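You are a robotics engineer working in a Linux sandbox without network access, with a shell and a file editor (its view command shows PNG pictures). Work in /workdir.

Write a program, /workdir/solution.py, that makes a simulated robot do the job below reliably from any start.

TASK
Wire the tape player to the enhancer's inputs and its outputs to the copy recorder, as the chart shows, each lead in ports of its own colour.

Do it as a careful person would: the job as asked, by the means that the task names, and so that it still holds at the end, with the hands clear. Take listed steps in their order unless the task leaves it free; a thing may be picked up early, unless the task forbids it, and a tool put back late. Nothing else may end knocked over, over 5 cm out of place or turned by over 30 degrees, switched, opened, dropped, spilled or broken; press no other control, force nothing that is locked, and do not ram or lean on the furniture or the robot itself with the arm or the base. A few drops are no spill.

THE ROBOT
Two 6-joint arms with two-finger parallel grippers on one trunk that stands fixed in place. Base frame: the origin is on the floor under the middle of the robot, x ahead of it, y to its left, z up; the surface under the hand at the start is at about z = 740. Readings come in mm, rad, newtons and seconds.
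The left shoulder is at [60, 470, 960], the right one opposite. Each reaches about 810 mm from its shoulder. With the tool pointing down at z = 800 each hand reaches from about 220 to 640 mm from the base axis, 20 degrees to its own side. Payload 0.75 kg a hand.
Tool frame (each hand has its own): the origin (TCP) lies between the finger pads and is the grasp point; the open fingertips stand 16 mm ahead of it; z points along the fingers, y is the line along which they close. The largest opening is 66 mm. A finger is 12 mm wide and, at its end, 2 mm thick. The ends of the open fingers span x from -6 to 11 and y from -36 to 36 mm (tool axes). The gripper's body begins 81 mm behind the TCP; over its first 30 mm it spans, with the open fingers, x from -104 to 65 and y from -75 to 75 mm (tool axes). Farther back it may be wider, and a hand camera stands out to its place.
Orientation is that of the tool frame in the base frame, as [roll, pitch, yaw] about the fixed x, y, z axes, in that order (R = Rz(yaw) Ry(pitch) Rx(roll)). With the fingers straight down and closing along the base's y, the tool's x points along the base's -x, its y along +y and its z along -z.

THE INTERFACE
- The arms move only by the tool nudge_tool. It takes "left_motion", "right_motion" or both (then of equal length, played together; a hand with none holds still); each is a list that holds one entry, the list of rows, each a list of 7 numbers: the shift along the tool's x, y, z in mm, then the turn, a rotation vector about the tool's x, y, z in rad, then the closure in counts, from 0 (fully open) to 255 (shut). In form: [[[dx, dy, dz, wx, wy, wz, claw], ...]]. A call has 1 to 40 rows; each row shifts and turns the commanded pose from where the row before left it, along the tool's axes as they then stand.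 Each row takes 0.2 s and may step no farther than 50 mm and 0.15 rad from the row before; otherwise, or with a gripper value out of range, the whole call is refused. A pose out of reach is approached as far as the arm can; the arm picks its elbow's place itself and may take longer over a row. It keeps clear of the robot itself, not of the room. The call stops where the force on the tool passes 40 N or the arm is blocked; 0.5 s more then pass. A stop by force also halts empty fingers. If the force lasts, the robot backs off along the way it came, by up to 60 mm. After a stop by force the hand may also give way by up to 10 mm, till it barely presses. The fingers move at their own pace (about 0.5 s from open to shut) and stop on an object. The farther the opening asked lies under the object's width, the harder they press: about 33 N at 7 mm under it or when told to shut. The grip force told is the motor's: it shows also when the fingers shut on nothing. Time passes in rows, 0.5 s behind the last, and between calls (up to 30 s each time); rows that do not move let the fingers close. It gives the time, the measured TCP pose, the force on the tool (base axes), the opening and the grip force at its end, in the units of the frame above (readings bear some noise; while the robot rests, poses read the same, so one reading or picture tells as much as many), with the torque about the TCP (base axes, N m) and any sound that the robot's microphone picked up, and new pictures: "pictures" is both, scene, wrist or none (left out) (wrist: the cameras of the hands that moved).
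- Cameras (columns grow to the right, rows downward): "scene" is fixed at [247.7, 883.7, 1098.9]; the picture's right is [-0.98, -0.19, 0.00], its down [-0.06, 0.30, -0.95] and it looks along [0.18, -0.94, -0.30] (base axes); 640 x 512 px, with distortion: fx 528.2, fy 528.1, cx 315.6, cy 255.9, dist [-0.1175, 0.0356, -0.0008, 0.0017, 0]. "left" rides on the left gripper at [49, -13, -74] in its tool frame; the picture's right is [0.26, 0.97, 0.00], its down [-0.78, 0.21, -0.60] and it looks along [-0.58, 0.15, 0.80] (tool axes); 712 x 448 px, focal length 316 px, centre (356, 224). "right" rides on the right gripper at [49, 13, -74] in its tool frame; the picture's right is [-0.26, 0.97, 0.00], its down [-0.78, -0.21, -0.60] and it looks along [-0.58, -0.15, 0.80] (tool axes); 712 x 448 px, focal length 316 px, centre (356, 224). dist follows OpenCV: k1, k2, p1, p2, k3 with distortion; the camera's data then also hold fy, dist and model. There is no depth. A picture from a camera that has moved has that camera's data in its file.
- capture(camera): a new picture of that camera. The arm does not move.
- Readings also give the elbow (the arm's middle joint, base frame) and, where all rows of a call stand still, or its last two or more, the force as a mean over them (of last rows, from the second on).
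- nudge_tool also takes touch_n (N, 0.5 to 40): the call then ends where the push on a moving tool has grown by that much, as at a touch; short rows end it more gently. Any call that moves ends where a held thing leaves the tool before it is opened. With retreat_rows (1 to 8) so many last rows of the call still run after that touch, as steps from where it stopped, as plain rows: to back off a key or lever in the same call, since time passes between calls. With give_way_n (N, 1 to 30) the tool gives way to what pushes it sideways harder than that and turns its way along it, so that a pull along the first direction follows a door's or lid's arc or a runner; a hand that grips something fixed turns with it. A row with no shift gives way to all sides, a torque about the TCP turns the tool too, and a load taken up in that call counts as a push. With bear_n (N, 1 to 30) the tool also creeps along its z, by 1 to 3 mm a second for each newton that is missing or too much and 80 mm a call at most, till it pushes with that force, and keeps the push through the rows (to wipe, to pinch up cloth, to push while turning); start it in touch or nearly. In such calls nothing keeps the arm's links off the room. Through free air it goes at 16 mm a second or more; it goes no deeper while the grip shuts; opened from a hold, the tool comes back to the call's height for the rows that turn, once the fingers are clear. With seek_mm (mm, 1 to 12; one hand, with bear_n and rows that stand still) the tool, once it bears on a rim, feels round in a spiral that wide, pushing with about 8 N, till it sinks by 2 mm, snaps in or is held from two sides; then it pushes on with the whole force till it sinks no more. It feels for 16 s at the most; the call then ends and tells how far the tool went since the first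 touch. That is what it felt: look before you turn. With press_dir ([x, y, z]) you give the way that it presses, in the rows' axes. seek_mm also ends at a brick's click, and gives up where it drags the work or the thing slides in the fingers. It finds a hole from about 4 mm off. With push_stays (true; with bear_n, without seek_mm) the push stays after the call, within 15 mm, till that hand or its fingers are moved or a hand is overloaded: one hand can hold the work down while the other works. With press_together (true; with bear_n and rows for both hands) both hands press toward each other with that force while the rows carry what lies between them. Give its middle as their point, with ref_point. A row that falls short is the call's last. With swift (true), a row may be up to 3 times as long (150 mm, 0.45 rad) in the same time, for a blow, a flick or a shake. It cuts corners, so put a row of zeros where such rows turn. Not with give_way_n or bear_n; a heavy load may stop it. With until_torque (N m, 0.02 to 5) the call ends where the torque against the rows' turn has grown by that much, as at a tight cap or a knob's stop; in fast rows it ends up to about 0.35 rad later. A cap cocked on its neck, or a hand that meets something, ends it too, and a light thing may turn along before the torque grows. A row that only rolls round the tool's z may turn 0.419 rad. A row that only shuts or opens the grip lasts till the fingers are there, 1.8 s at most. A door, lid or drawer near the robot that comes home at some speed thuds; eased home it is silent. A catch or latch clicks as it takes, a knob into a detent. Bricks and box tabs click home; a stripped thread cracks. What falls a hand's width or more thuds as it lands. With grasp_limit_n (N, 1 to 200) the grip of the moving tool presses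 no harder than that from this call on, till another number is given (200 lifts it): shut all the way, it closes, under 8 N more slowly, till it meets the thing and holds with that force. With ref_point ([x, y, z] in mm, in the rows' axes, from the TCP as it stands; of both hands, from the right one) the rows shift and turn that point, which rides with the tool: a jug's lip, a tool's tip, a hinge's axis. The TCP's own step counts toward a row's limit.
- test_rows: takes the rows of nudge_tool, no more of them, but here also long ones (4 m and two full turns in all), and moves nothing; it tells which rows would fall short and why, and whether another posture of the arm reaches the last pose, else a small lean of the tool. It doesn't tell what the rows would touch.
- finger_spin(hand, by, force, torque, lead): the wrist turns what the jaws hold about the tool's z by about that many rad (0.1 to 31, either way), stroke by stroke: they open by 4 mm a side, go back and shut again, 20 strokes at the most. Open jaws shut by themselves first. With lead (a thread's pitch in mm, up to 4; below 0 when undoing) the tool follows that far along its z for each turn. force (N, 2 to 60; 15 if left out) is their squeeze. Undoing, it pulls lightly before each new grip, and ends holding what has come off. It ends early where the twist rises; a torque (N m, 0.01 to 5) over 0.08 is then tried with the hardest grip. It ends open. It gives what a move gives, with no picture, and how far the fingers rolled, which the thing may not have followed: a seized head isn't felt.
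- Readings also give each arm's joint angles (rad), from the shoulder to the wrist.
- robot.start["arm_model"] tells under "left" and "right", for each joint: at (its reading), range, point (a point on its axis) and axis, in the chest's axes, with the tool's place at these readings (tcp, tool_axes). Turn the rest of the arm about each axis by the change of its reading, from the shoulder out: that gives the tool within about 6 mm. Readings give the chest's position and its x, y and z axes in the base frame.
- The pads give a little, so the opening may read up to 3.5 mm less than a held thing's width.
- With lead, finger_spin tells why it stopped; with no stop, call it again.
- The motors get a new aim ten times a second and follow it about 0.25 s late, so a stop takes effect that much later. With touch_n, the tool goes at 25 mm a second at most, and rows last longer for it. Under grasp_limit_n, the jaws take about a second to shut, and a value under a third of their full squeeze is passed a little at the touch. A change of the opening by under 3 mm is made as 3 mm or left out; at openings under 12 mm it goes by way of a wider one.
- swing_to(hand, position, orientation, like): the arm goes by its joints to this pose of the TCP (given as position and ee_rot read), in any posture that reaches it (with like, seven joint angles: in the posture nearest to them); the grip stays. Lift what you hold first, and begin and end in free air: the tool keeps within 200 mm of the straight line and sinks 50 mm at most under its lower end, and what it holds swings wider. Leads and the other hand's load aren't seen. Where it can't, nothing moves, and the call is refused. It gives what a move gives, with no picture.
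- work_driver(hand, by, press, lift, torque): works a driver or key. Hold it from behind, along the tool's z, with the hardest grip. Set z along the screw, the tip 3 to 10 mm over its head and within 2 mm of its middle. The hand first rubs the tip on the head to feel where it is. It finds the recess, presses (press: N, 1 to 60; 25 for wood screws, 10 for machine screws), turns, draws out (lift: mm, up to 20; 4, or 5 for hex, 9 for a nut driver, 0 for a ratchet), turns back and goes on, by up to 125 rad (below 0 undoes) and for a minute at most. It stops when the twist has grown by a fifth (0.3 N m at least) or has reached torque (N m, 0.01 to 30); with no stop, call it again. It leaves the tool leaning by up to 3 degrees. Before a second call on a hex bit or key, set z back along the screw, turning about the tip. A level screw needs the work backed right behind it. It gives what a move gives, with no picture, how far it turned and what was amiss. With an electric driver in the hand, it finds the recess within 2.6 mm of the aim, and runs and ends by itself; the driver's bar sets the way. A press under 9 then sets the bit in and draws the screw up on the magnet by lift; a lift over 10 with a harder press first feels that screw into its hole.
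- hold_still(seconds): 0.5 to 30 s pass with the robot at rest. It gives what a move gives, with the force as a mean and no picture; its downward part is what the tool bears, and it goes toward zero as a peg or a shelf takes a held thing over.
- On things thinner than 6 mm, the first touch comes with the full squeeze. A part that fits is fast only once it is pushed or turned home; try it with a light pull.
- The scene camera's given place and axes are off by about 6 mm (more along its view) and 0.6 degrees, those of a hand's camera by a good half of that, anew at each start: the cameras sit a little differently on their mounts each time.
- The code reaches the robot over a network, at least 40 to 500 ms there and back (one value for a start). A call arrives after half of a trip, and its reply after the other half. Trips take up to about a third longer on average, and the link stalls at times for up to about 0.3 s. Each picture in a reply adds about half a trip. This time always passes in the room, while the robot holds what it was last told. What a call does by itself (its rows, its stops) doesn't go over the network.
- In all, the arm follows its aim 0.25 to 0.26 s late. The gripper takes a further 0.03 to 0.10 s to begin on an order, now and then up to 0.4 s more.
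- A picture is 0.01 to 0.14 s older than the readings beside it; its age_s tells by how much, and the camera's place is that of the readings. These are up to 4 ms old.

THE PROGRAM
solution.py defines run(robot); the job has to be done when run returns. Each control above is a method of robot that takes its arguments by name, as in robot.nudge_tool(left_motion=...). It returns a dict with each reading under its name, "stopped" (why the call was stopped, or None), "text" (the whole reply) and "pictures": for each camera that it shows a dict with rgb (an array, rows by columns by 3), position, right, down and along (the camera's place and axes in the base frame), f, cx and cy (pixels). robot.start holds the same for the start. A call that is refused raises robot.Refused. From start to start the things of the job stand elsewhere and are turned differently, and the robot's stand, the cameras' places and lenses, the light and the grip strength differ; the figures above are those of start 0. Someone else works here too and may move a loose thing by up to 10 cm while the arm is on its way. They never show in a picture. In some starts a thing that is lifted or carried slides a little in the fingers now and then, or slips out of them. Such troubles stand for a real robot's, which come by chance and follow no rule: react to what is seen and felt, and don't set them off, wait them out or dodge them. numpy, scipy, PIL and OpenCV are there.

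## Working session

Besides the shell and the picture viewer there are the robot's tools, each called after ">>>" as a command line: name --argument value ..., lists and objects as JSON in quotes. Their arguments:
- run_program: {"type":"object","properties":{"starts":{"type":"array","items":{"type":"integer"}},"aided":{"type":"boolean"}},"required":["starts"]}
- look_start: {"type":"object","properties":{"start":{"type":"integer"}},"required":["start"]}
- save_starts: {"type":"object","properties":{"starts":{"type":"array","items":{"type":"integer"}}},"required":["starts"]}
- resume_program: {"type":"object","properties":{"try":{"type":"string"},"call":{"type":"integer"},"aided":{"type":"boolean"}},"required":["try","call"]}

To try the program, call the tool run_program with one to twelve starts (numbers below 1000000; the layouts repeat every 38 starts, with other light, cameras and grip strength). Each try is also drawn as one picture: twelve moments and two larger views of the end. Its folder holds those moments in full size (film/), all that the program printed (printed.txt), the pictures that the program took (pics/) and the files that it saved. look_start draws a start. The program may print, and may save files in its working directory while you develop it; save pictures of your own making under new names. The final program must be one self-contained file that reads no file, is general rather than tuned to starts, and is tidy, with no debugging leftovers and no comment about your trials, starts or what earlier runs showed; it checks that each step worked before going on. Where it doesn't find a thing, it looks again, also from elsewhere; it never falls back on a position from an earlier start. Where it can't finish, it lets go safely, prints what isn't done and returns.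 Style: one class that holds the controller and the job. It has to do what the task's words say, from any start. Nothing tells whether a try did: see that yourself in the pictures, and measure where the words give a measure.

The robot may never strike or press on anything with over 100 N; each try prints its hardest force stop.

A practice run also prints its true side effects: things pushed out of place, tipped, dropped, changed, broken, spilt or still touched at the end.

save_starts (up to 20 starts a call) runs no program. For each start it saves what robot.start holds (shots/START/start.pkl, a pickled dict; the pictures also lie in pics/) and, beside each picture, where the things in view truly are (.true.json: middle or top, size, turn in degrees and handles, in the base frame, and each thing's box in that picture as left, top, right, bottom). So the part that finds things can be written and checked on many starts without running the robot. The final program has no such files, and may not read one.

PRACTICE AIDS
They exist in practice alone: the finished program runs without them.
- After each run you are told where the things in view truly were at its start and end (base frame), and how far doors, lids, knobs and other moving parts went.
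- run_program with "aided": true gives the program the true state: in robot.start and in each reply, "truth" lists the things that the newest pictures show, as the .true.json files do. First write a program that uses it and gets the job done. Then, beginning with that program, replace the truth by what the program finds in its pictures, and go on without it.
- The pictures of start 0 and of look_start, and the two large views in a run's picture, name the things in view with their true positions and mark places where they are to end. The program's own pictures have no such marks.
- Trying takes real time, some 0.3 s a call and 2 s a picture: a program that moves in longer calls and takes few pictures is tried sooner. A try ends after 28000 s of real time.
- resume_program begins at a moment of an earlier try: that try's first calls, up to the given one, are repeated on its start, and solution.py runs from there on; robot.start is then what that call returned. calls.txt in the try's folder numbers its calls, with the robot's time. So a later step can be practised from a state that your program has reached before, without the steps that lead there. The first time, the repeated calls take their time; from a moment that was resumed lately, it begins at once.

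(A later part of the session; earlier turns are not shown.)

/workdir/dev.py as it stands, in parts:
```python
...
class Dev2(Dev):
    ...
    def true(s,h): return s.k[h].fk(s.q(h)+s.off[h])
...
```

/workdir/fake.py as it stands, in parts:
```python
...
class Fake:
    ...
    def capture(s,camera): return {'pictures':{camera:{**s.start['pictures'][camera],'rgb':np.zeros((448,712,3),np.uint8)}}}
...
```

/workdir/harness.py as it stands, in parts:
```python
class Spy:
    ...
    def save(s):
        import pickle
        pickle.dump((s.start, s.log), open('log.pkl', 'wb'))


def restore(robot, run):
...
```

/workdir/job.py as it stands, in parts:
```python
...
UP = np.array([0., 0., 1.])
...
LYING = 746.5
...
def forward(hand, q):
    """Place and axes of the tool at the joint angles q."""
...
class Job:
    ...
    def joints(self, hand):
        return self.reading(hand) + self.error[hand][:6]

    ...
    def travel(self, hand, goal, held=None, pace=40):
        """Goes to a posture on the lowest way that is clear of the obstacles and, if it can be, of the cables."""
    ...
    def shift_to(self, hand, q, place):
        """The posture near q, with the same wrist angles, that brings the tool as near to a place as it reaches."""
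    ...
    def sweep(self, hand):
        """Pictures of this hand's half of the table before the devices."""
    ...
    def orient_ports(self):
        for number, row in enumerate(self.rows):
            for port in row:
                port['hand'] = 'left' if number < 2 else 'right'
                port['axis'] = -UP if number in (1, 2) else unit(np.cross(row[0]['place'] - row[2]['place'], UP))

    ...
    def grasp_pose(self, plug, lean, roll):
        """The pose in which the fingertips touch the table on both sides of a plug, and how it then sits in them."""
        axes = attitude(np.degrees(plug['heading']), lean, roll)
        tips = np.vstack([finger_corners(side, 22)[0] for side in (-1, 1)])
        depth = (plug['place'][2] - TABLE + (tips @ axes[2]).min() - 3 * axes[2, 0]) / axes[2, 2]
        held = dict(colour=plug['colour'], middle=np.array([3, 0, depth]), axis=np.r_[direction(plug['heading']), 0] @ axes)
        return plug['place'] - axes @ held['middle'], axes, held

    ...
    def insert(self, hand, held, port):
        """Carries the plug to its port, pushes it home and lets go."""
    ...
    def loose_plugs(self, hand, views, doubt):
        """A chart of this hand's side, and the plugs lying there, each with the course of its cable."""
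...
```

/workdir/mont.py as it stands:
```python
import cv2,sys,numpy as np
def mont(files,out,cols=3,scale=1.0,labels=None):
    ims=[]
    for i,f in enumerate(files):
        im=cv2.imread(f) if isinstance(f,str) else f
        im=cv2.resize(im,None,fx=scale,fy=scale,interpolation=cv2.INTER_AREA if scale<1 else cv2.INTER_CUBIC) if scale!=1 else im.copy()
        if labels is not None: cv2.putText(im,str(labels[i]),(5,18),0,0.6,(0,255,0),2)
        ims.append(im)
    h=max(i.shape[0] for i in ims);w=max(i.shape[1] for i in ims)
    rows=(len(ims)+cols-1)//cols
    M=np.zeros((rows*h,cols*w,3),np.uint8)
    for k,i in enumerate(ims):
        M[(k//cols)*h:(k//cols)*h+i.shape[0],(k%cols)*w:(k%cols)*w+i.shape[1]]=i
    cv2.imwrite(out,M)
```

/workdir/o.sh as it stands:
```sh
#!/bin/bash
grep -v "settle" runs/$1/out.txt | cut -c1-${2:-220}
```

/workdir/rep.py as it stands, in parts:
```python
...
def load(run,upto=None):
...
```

```bash
cd /workdir && python3 -c "
import json,glob,numpy as np
for s in range(38):
    P={};D={}
    for f in glob.glob(f'shots/{s}/pics/*.true.json'):
        d=json.load(open(f))
        for t in (d if isinstance(d,list) else d['things']):
            c=t.get('centre') or t.get('top')
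            if 'plug' in t['name']: P[tuple(c)]=t['name']
            elif 'lead' not in t['name']: D[t['name']]=c
    A=np.array(list(P)); print(s,len(A),'x',A[:,0].min(),A[:,0].max(),'y',A[:,1].min(),A[:,1].max(),{k[:8]:v[:2] for k,v in D.items()})
" | cut -c1-200; python3 -c "
import pickle,glob,numpy as np
for f in sorted(glob.glob('/workdir/runs/024*/cal.pkl')):
    e,R=pickle.load(open(f,'rb')); print(int(f.split('start')[1][:2])%38,[r[1]['place'][:2].round().tolist() for r in R])
"
```

```text
0 10 x 314.0 503.0 y -458.0 405.0 {}
1 10 x 324.0 472.0 y -489.0 377.0 {}
2 10 x 239.0 464.0 y -319.0 528.0 {}
3 10 x 293.0 497.0 y -440.0 337.0 {}
4 10 x 203.0 416.0 y -396.0 484.0 {}
5 10 x 204.0 404.0 y -379.0 443.0 {}
6 10 x 226.0 400.0 y -376.0 479.0 {}
7 10 x 257.0 457.0 y -430.0 445.0 {}
8 10 x 227.0 465.0 y -437.0 331.0 {}
9 10 x 292.0 515.0 y -489.0 298.0 {}
10 10 x 229.0 422.0 y -486.0 305.0 {}
11 10 x 274.0 480.0 y -329.0 472.0 {}
12 10 x 295.0 524.0 y -469.0 354.0 {}
13 10 x 245.0 354.0 y -526.0 353.0 {}
14 10 x 291.0 509.0 y -495.0 365.0 {}
15 10 x 250.0 455.0 y -519.0 312.0 {}
16 10 x 227.0 448.0 y -462.0 328.0 {}
17 10 x 222.0 456.0 y -462.0 313.0 {}
18 10 x 241.0 499.0 y -476.0 431.0 {}
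19 10 x 287.0 496.0 y -521.0 295.0 {}
20 10 x 294.0 523.0 y -421.0 378.0 {}
21 10 x 228.0 406.0 y -428.0 438.0 {}
22 10 x 296.0 513.0 y -429.0 386.0 {}
23 10 x 203.0 393.0 y -563.0 314.0 {}
24 10 x 209.0 362.0 y -398.0 479.0 {}
25 10 x 292.0 486.0 y -448.0 389.0 {}
26 10 x 235.0 402.0 y -450.0 382.0 {}
27 10 x 193.0 400.0 y -418.0 448.0 {}
28 10 x 283.0 545.0 y -515.0 387.0 {}
29 10 x 288.0 575.0 y -424.0 390.0 {}
30 10 x 226.0 472.0 y -467.0 344.0 {}
31 10 x 235.0 453.0 y -524.0 270.0 {}
32 10 x 286.0 451.0 y -517.0 317.0 {}
33 10 x 300.0 518.0 y -435.0 384.0 {}
34 10 x 235.0 387.0 y -425.0 407.0 {}
35 10 x 247.0 375.0 y -423.0 424.0 {}
36 10 x 304.0 430.0 y -445.0 419.0 {}
37 10 x 282.0 507.0 y -502.0 347.0 {}
0 [[552.0, 260.0], [566.0, 30.0], [564.0, -121.0], [530.0, -345.0]]
1 [[533.0, 203.0], [568.0, -30.0], [591.0, -179.0], [537.0, -397.0]]
2 [[487.0, 362.0], [549.0, 143.0], [556.0, -6.0], [489.0, -226.0]]
3 [[546.0, 218.0], [547.0, -12.0], [561.0, -161.0], [556.0, -383.0]]
4 [[450.0, 305.0], [489.0, 84.0], [489.0, -66.0], [443.0, -281.0]]
5 [[429.0, 310.0], [459.0, 77.0], [457.0, -73.0], [435.0, -286.0]]
6 [[497.0, 358.0], [517.0, 138.0], [498.0, -11.0], [497.0, -243.0]]
7 [[491.0, 251.0], [535.0, 36.0], [528.0, -115.0], [496.0, -349.0]]
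8 [[494.0, 266.0], [527.0, 45.0], [527.0, -106.0], [490.0, -336.0]]
10 [[495.0, 160.0], [506.0, -69.0], [520.0, -218.0], [505.0, -434.0]]
12 [[550.0, 219.0], [612.0, 1.0], [610.0, -150.0], [552.0, -369.0]]
16 [[479.0, 165.0], [522.0, -62.0], [514.0, -212.0], [508.0, -432.0]]
```

```bash
cd /workdir && cp job.py old/job_v24.py && cat > e_shake.py <<'EOF'

def run(robot):
    j, spy = restore(robot, '024_start40')
    global log
    log=lambda *a: print(len(spy.log),*a)
    j.orient_ports()
    for i,p in enumerate(j.ports): p['filled']=i not in (6,7,8); p['tries']=0
    hand='right'
    try:
        held=j.grasp_pose(dict(colour='white',place=np.array([314,15.6,LYING]),heading=np.radians(94)),42,0)[2]
        spy.capture(camera='scene')
        q = j.joints(hand)
        place, axes = forward(hand, q)
        goal = j.shift_to(hand, q, place + 95 * UP - 50 * axes @ held['axis'])
        log(place, forward(hand,goal)[0], forward(hand,goal)[1]@held['axis'])
        j.travel(hand, goal, held, 20)
        spy.capture(camera='scene')
        j.insert(hand, held, j.ports[8])
        spy.capture(camera='scene')
        j.loose_plugs(hand, j.sweep(hand), 0)
    except Exception:
        import traceback, sys; traceback.print_exc(file=sys.stdout)
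    spy.save()
EOF
cat job.py harness.py e_shake.py > solution.py; sed -n 585,592p runs/024_start40/calls.txt | cut -c1-200
```

```text
585 1096.2 s nudge_tool
586 1097.8 s nudge_tool
587 1098.8 s nudge_tool
588 1100.2 s nudge_tool
589 1102.2 s nudge_tool
590 1102.5 s capture
591 1108.3 s nudge_tool
592 1108.5 s capture
```

>>> resume_program --try "024_start40" --call 589

```text
start 40: the program ran to its end; ended at 1146 s after 28 calls; force stops 0; side effects: none; picture: runs/025_start40/film.png
truly, at the start (base frame, mm): red lead middle [286.0, 350.0, 742.0]; red plug middle [276.0, 523.0, 746.0], turned 168.0 degrees; red plug middle [282.0, 175.0, 746.0], turned 169.0 degrees; yellow lead middle [408.0, 286.0, 744.0]; yellow plug middle [357.0, 451.0, 746.0], turned -167.0 degrees; yellow plug middle [443.0, 114.0, 746.0], turned 178.0 degrees; white lead middle [470.0, 356.0, 743.0]; white plug middle [464.0, 528.0, 746.0], turned 158.0 degrees; white plug middle [459.0, 180.0, 746.0], turned 172.0 degrees; white lead middle [302.0, -145.0, 742.0]; white plug middle [286.0, 29.0, 746.0], turned 15.0 degrees; white plug middle [303.0, -319.0, 746.0], turned 15.0 degrees; red lead middle [342.0, -89.0, 745.0]; red plug middle [239.0, 74.0, 746.0], turned 27.0 degrees; red plug middle [351.0, -255.0, 746.0], turned 21.0 degrees; yellow lead middle [372.0, -95.0, 742.0]
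truly, at the end (base frame, mm): red lead middle [485.0, 201.0, 819.0]; red plug middle [478.0, 313.0, 790.0], turned 91.0 degrees; red plug middle [549.0, 94.0, 801.0], turned 174.0 degrees; yellow lead middle [486.0, 273.0, 805.0]; yellow plug middle [475.0, 403.0, 790.0], turned 92.0 degrees; yellow plug middle [548.0, 139.0, 801.0], turned -72.0 degrees; white lead middle [491.0, 275.0, 795.0]; white plug middle [477.0, 358.0, 790.0], turned 91.0 degrees; white plug middle [546.0, 184.0, 801.0], turned -174.0 degrees; white lead middle [463.0, -152.0, 798.0]; white plug middle [554.0, -56.0, 801.0], turned 11.0 degrees; white plug middle [470.0, -274.0, 790.0], turned 89.0 degrees; red lead middle [438.0, -113.0, 775.0]; red plug middle [299.0, -80.0, 748.0], turned 39.0 degrees; red plug middle [476.0, -184.0, 790.0], turned 87.0 degrees; yellow lead middle [397.0, -116.0, 763.0]
```

```bash
cd /workdir && ./o.sh 025_start40; ls runs/025_start40/pics; python3 -c "
from mont import *
import glob
F=sorted(glob.glob('runs/025_start40/pics/*scene.png'))[-3:]+sorted(glob.glob('runs/025_start40/pics/*right.png'))[-3:]
ims=[cv2.imread(f) for f in F]
ims=[cv2.resize(i[90:330,170:470],None,fx=2,fy=2,interpolation=cv2.INTER_CUBIC) if k<3 else i for k,i in enumerate(ims)]
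mont([(255*(i/255.)**.7).astype('uint8') for i in ims],'v/a.png',3,0.85)"
```

```text
3 [311.6   6.3 818.2] [314.9 -43.6 913.4] [-0.   1.   0.1]
6   inspect 27 [ 2.2 -0.2 14.9] [-0.2 41.2] 0.85 11.8
6  seating (8.1255046689658, 0)
8   inspect 28 [ 2.2 -0.1 14.2] [-1.1 39.9] 0.98 11.8
8   hole [-0.5 -0.3 -0. ]
17   push [array([-0.3,  0.6,  2.6]), 4.8, 7.2, 9.7, 10.3, 11.6, 14.6] [ 0.1  0.7 14.6] 16 [2.5, 2.9, 17.1] ['heard: snap']
27 plugs 31 r(303,-78,144;76,151;0.00) y(341,56,111;81,168;0.00)
649_scene.json
649_scene.png
651_scene.json
651_scene.png
652_right.json
652_right.png
654_right.json
654_right.png
667_scene.json
667_scene.png
669_right.json
669_right.png
671_right.json
671_right.png
673_right.json
673_right.png
```

View /workdir/v/a.png

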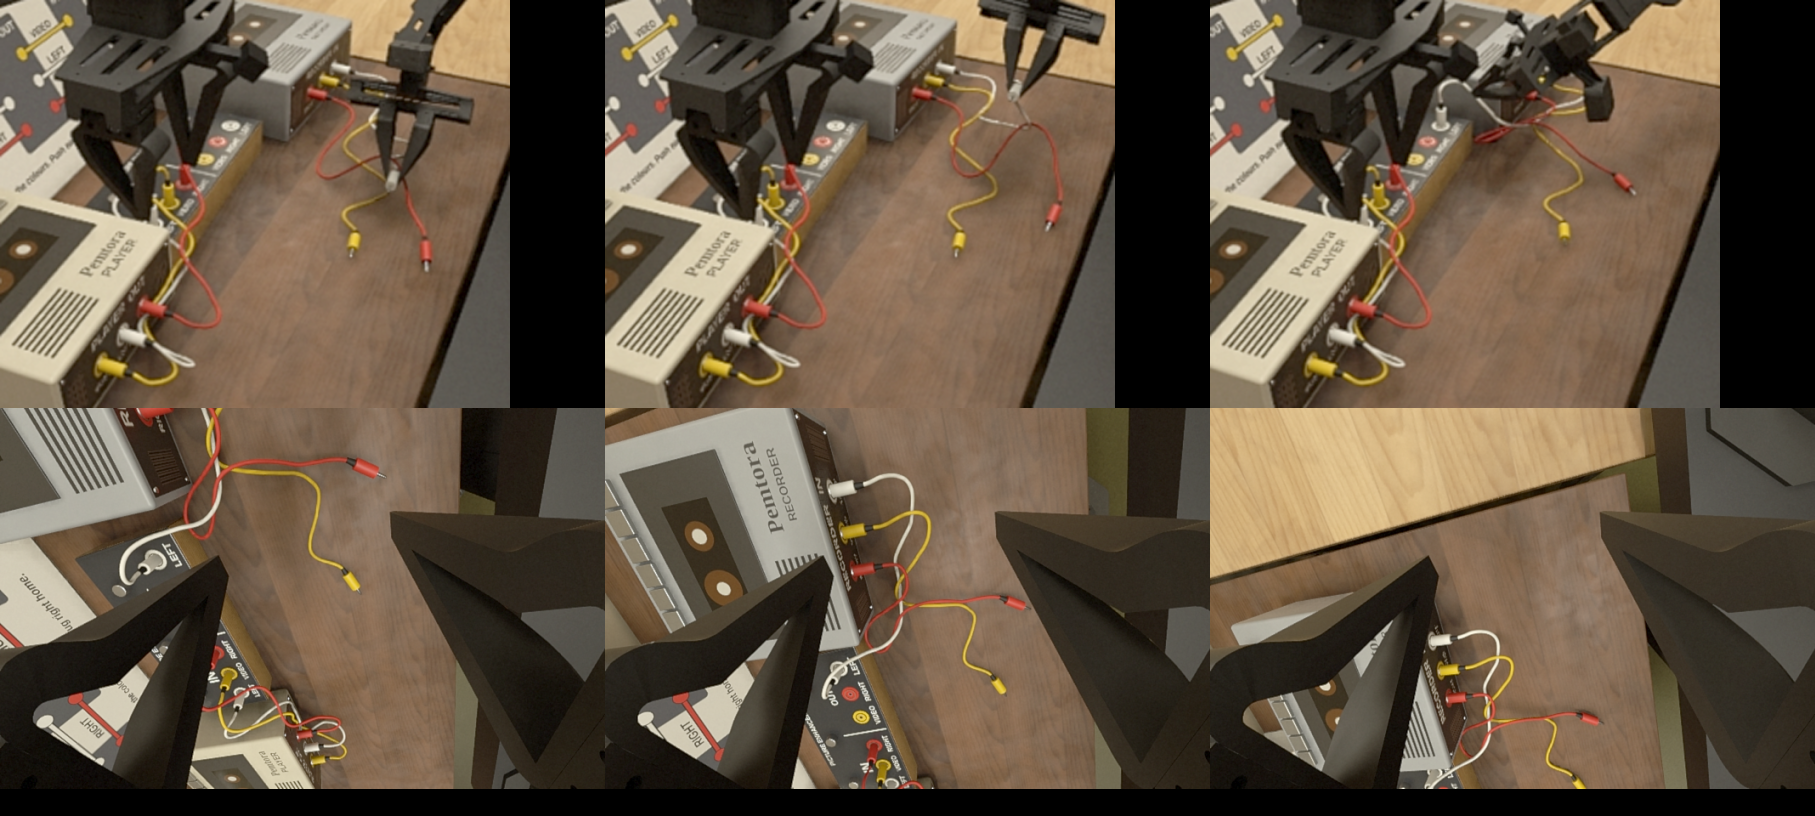

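```bash
cd /workdir && ./o.sh 024_start40 200 | awk '$1>=318 && $1<=402' | grep -v plugs; echo; ./o.sh 024_start45 200 | awk '$1>=684' | grep -v plugs; grep -h inspect runs/024*/out.txt | awk '{print $NF}' | sort -n | uniq -c
```

```text
318 plan yellow enh [423.5 126.2 746.5] behind 0 37 0 direct
320  near 104 [(array([-1.1,  1. ,  0. ]), 7, 1.29, 0.0)]
325   down [ 1.6 -0.8 -0.2] [-9.1, 6.0, 8.3] [ 1.6 -0.8 -0.2] [-3.8, 2.5, 4.6]
326   shut [ 3.  -1.7 -0.1] [-1.9, 0.6, 2.8] width 11.4
328   inspect 105 [0.1 0.2 7.7] [ 1.8 55.8] 0.76 11.4
328  seating (7.060594828853894, 0)
330   inspect 106 [1.8 1.1 5.8] [ 6.  56.8] 1.01 11.8
330   hole None
338   push [array([-1.1, -0.1, -0.8]), -1.6, -1.3, -1.0] [-2.  -0.4 -1. ] 7 [-2.0, 0.4, 15.4] []
340  seating None
340  spot (15.939532914151009, array([405. , 132.2, 746.5]), -90.0)
350 plan yellow enh [404.2 131.7 746.5] behind 0 32 0 direct
352  near 110 [(array([-2.7,  1.8,  0. ]), 3, 1.3, 0.0)]
357   down [ 0.4  0.3 -0.5] [-7.2, 4.3, 5.6] [ 0.3 -0.  -0.4] [-3.6, 2.4, 4.2]
358   shut [ 0.6 -0.2 -0.2] [-2.9, 1.7, 2.0] width 11.8
360   inspect 111 [3.8 0.2 8.4] [ 1.2 42.2] 0.89 11.8
360  seating (6.451331698123473, -10)
362   inspect 112 [4.4 0.3 8.7] [ 1.4 44.3] 0.93 11.8
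362   hole [0.5 0.8 0. ]
368   push [array([-0.1,  0.5,  1.3]), 2.0, 2.0, 2.5] [-2.  -0.6  2.5] 7 [0.7, -1.0, 9.7] []
370  seating (6.841241278051846, -10)
372   inspect 113 [4.5 0.5 8.9] [ 2.  45.3] 0.94 11.8
372   hole None
379   push [array([0.7, 0.3, 1.2]), 1.6, 1.4, 1.3] [-0.4 -0.2  1.3] 7 [-4.3, 2.4, 13.1] []
381  seating (6.828302357414549, -10)
383   inspect 114 [3.8 0.3 8.4] [ 0.9 42.1] 0.95 11.8
383   hole None
390   push [array([-0. ,  0.8,  1.5]), 0.9, 1.2, 0.7] [-1.4  0.7  0.7] 7 [-5.0, 2.7, 13.4] []
392  seating (6.944669293024207, -10)
394   inspect 115 [3.9 0.2 8.2] [ 0.4 41.9] 0.98 11.8
394   hole [ 0.9 -0.   0. ]
402   push [array([-1.6,  1.3,  2.4]), 4.2, 5.7, 9.1, 10.2, 15.0] [-1.4  1.5 15. ] 13 [2.9, -0.5, 12.7] ['heard: snap']

684 plan yellow enh [422.2 -75.2 746.5] behind 0 32 -7 direct
686  near 154 [(array([-1.8, -2.3,  0. ]), -7, 1.29, 0.0)]
691   down [0.1 0.9 0.6] [-8.3, -7.5, 8.9] [0.  1.  0.7] [-4.9, -4.2, 5.4]
692   shut [2.1 1.8 0.6] [-0.6, -0.8, 2.6] width 11.6
694   inspect 155 [ 2.6  0.  10.6] [-0.7 50.6] 0.87 11.6
694  seating (7.52857540328162, 0)
696   inspect 156 [ 7.5 -0.   6.9] [-3.6 59.5] 0.72 11.6
696   hole [1.9 0.9 0. ]
706   push [array([-0.6,  1.1, -4.3]), -4.1, -4.8, -4.9] [-2.   0.9 -4.9] 7 [-2.6, -0.7, 18.6] []
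708  seating None
708  spot (16.05660403234538, array([395.8, -73.5, 746.5]), 90.0)
718 plan yellow enh [395.3 -77.7 746.5] behind 0 42 0 direct
720  near 160 [(array([-0.1, -1.6,  0. ]), 1, 1.29, 0.0)]
726   down [ 1.1 -1.1  0.6] [-7.8, -7.9, 10.2] [ 0.7 -0.9  0.7] [-4.6, -4.6, 5.8]
727   shut [ 0.2 -0.1  0.6] [-3.3, -2.4, 3.4] width 11.6
729   inspect 161 [ 1.5 -0.1 14.1] [-1.2 40.6] 0.85 11.6
729  seating (7.962689092670651, 0)
731   inspect 162 [ 0.9 -0.1 14.5] [-0.7 39. ] 0.88 11.6
731   hole [-0.3  0.2  0. ]
740   push [array([0.5, 0.2, 3.1]), 4.7, 6.4, 10.0, 11.4, 15.1] [ 1.   0.6 15.1] 13 [1.0, 2.1, 13.9] ['heard: snap']
745   check 163 yellow None
745   check 163 red None
745   check 163 white None
747   check 164 yellow None
747   check 164 red None
747   check 164 white None
749   check 165 yellow None
749   check 165 red None
749   check 165 white None
751   check 166 red None
751   check 166 yellow None
751   check 166 white None
753   check 167 red None
753   check 167 yellow None
753   check 167 white None
755   check 168 red None
755   check 168 yellow None
755   check 168 white None
756 filled [1, 1, 1, 1, 1, 1, 1, 1, 1, 1, 1, 1]
     25 11.2
     35 11.3
     41 11.4
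     57 11.5
     81 11.6
     46 11.7
     91 11.8
```

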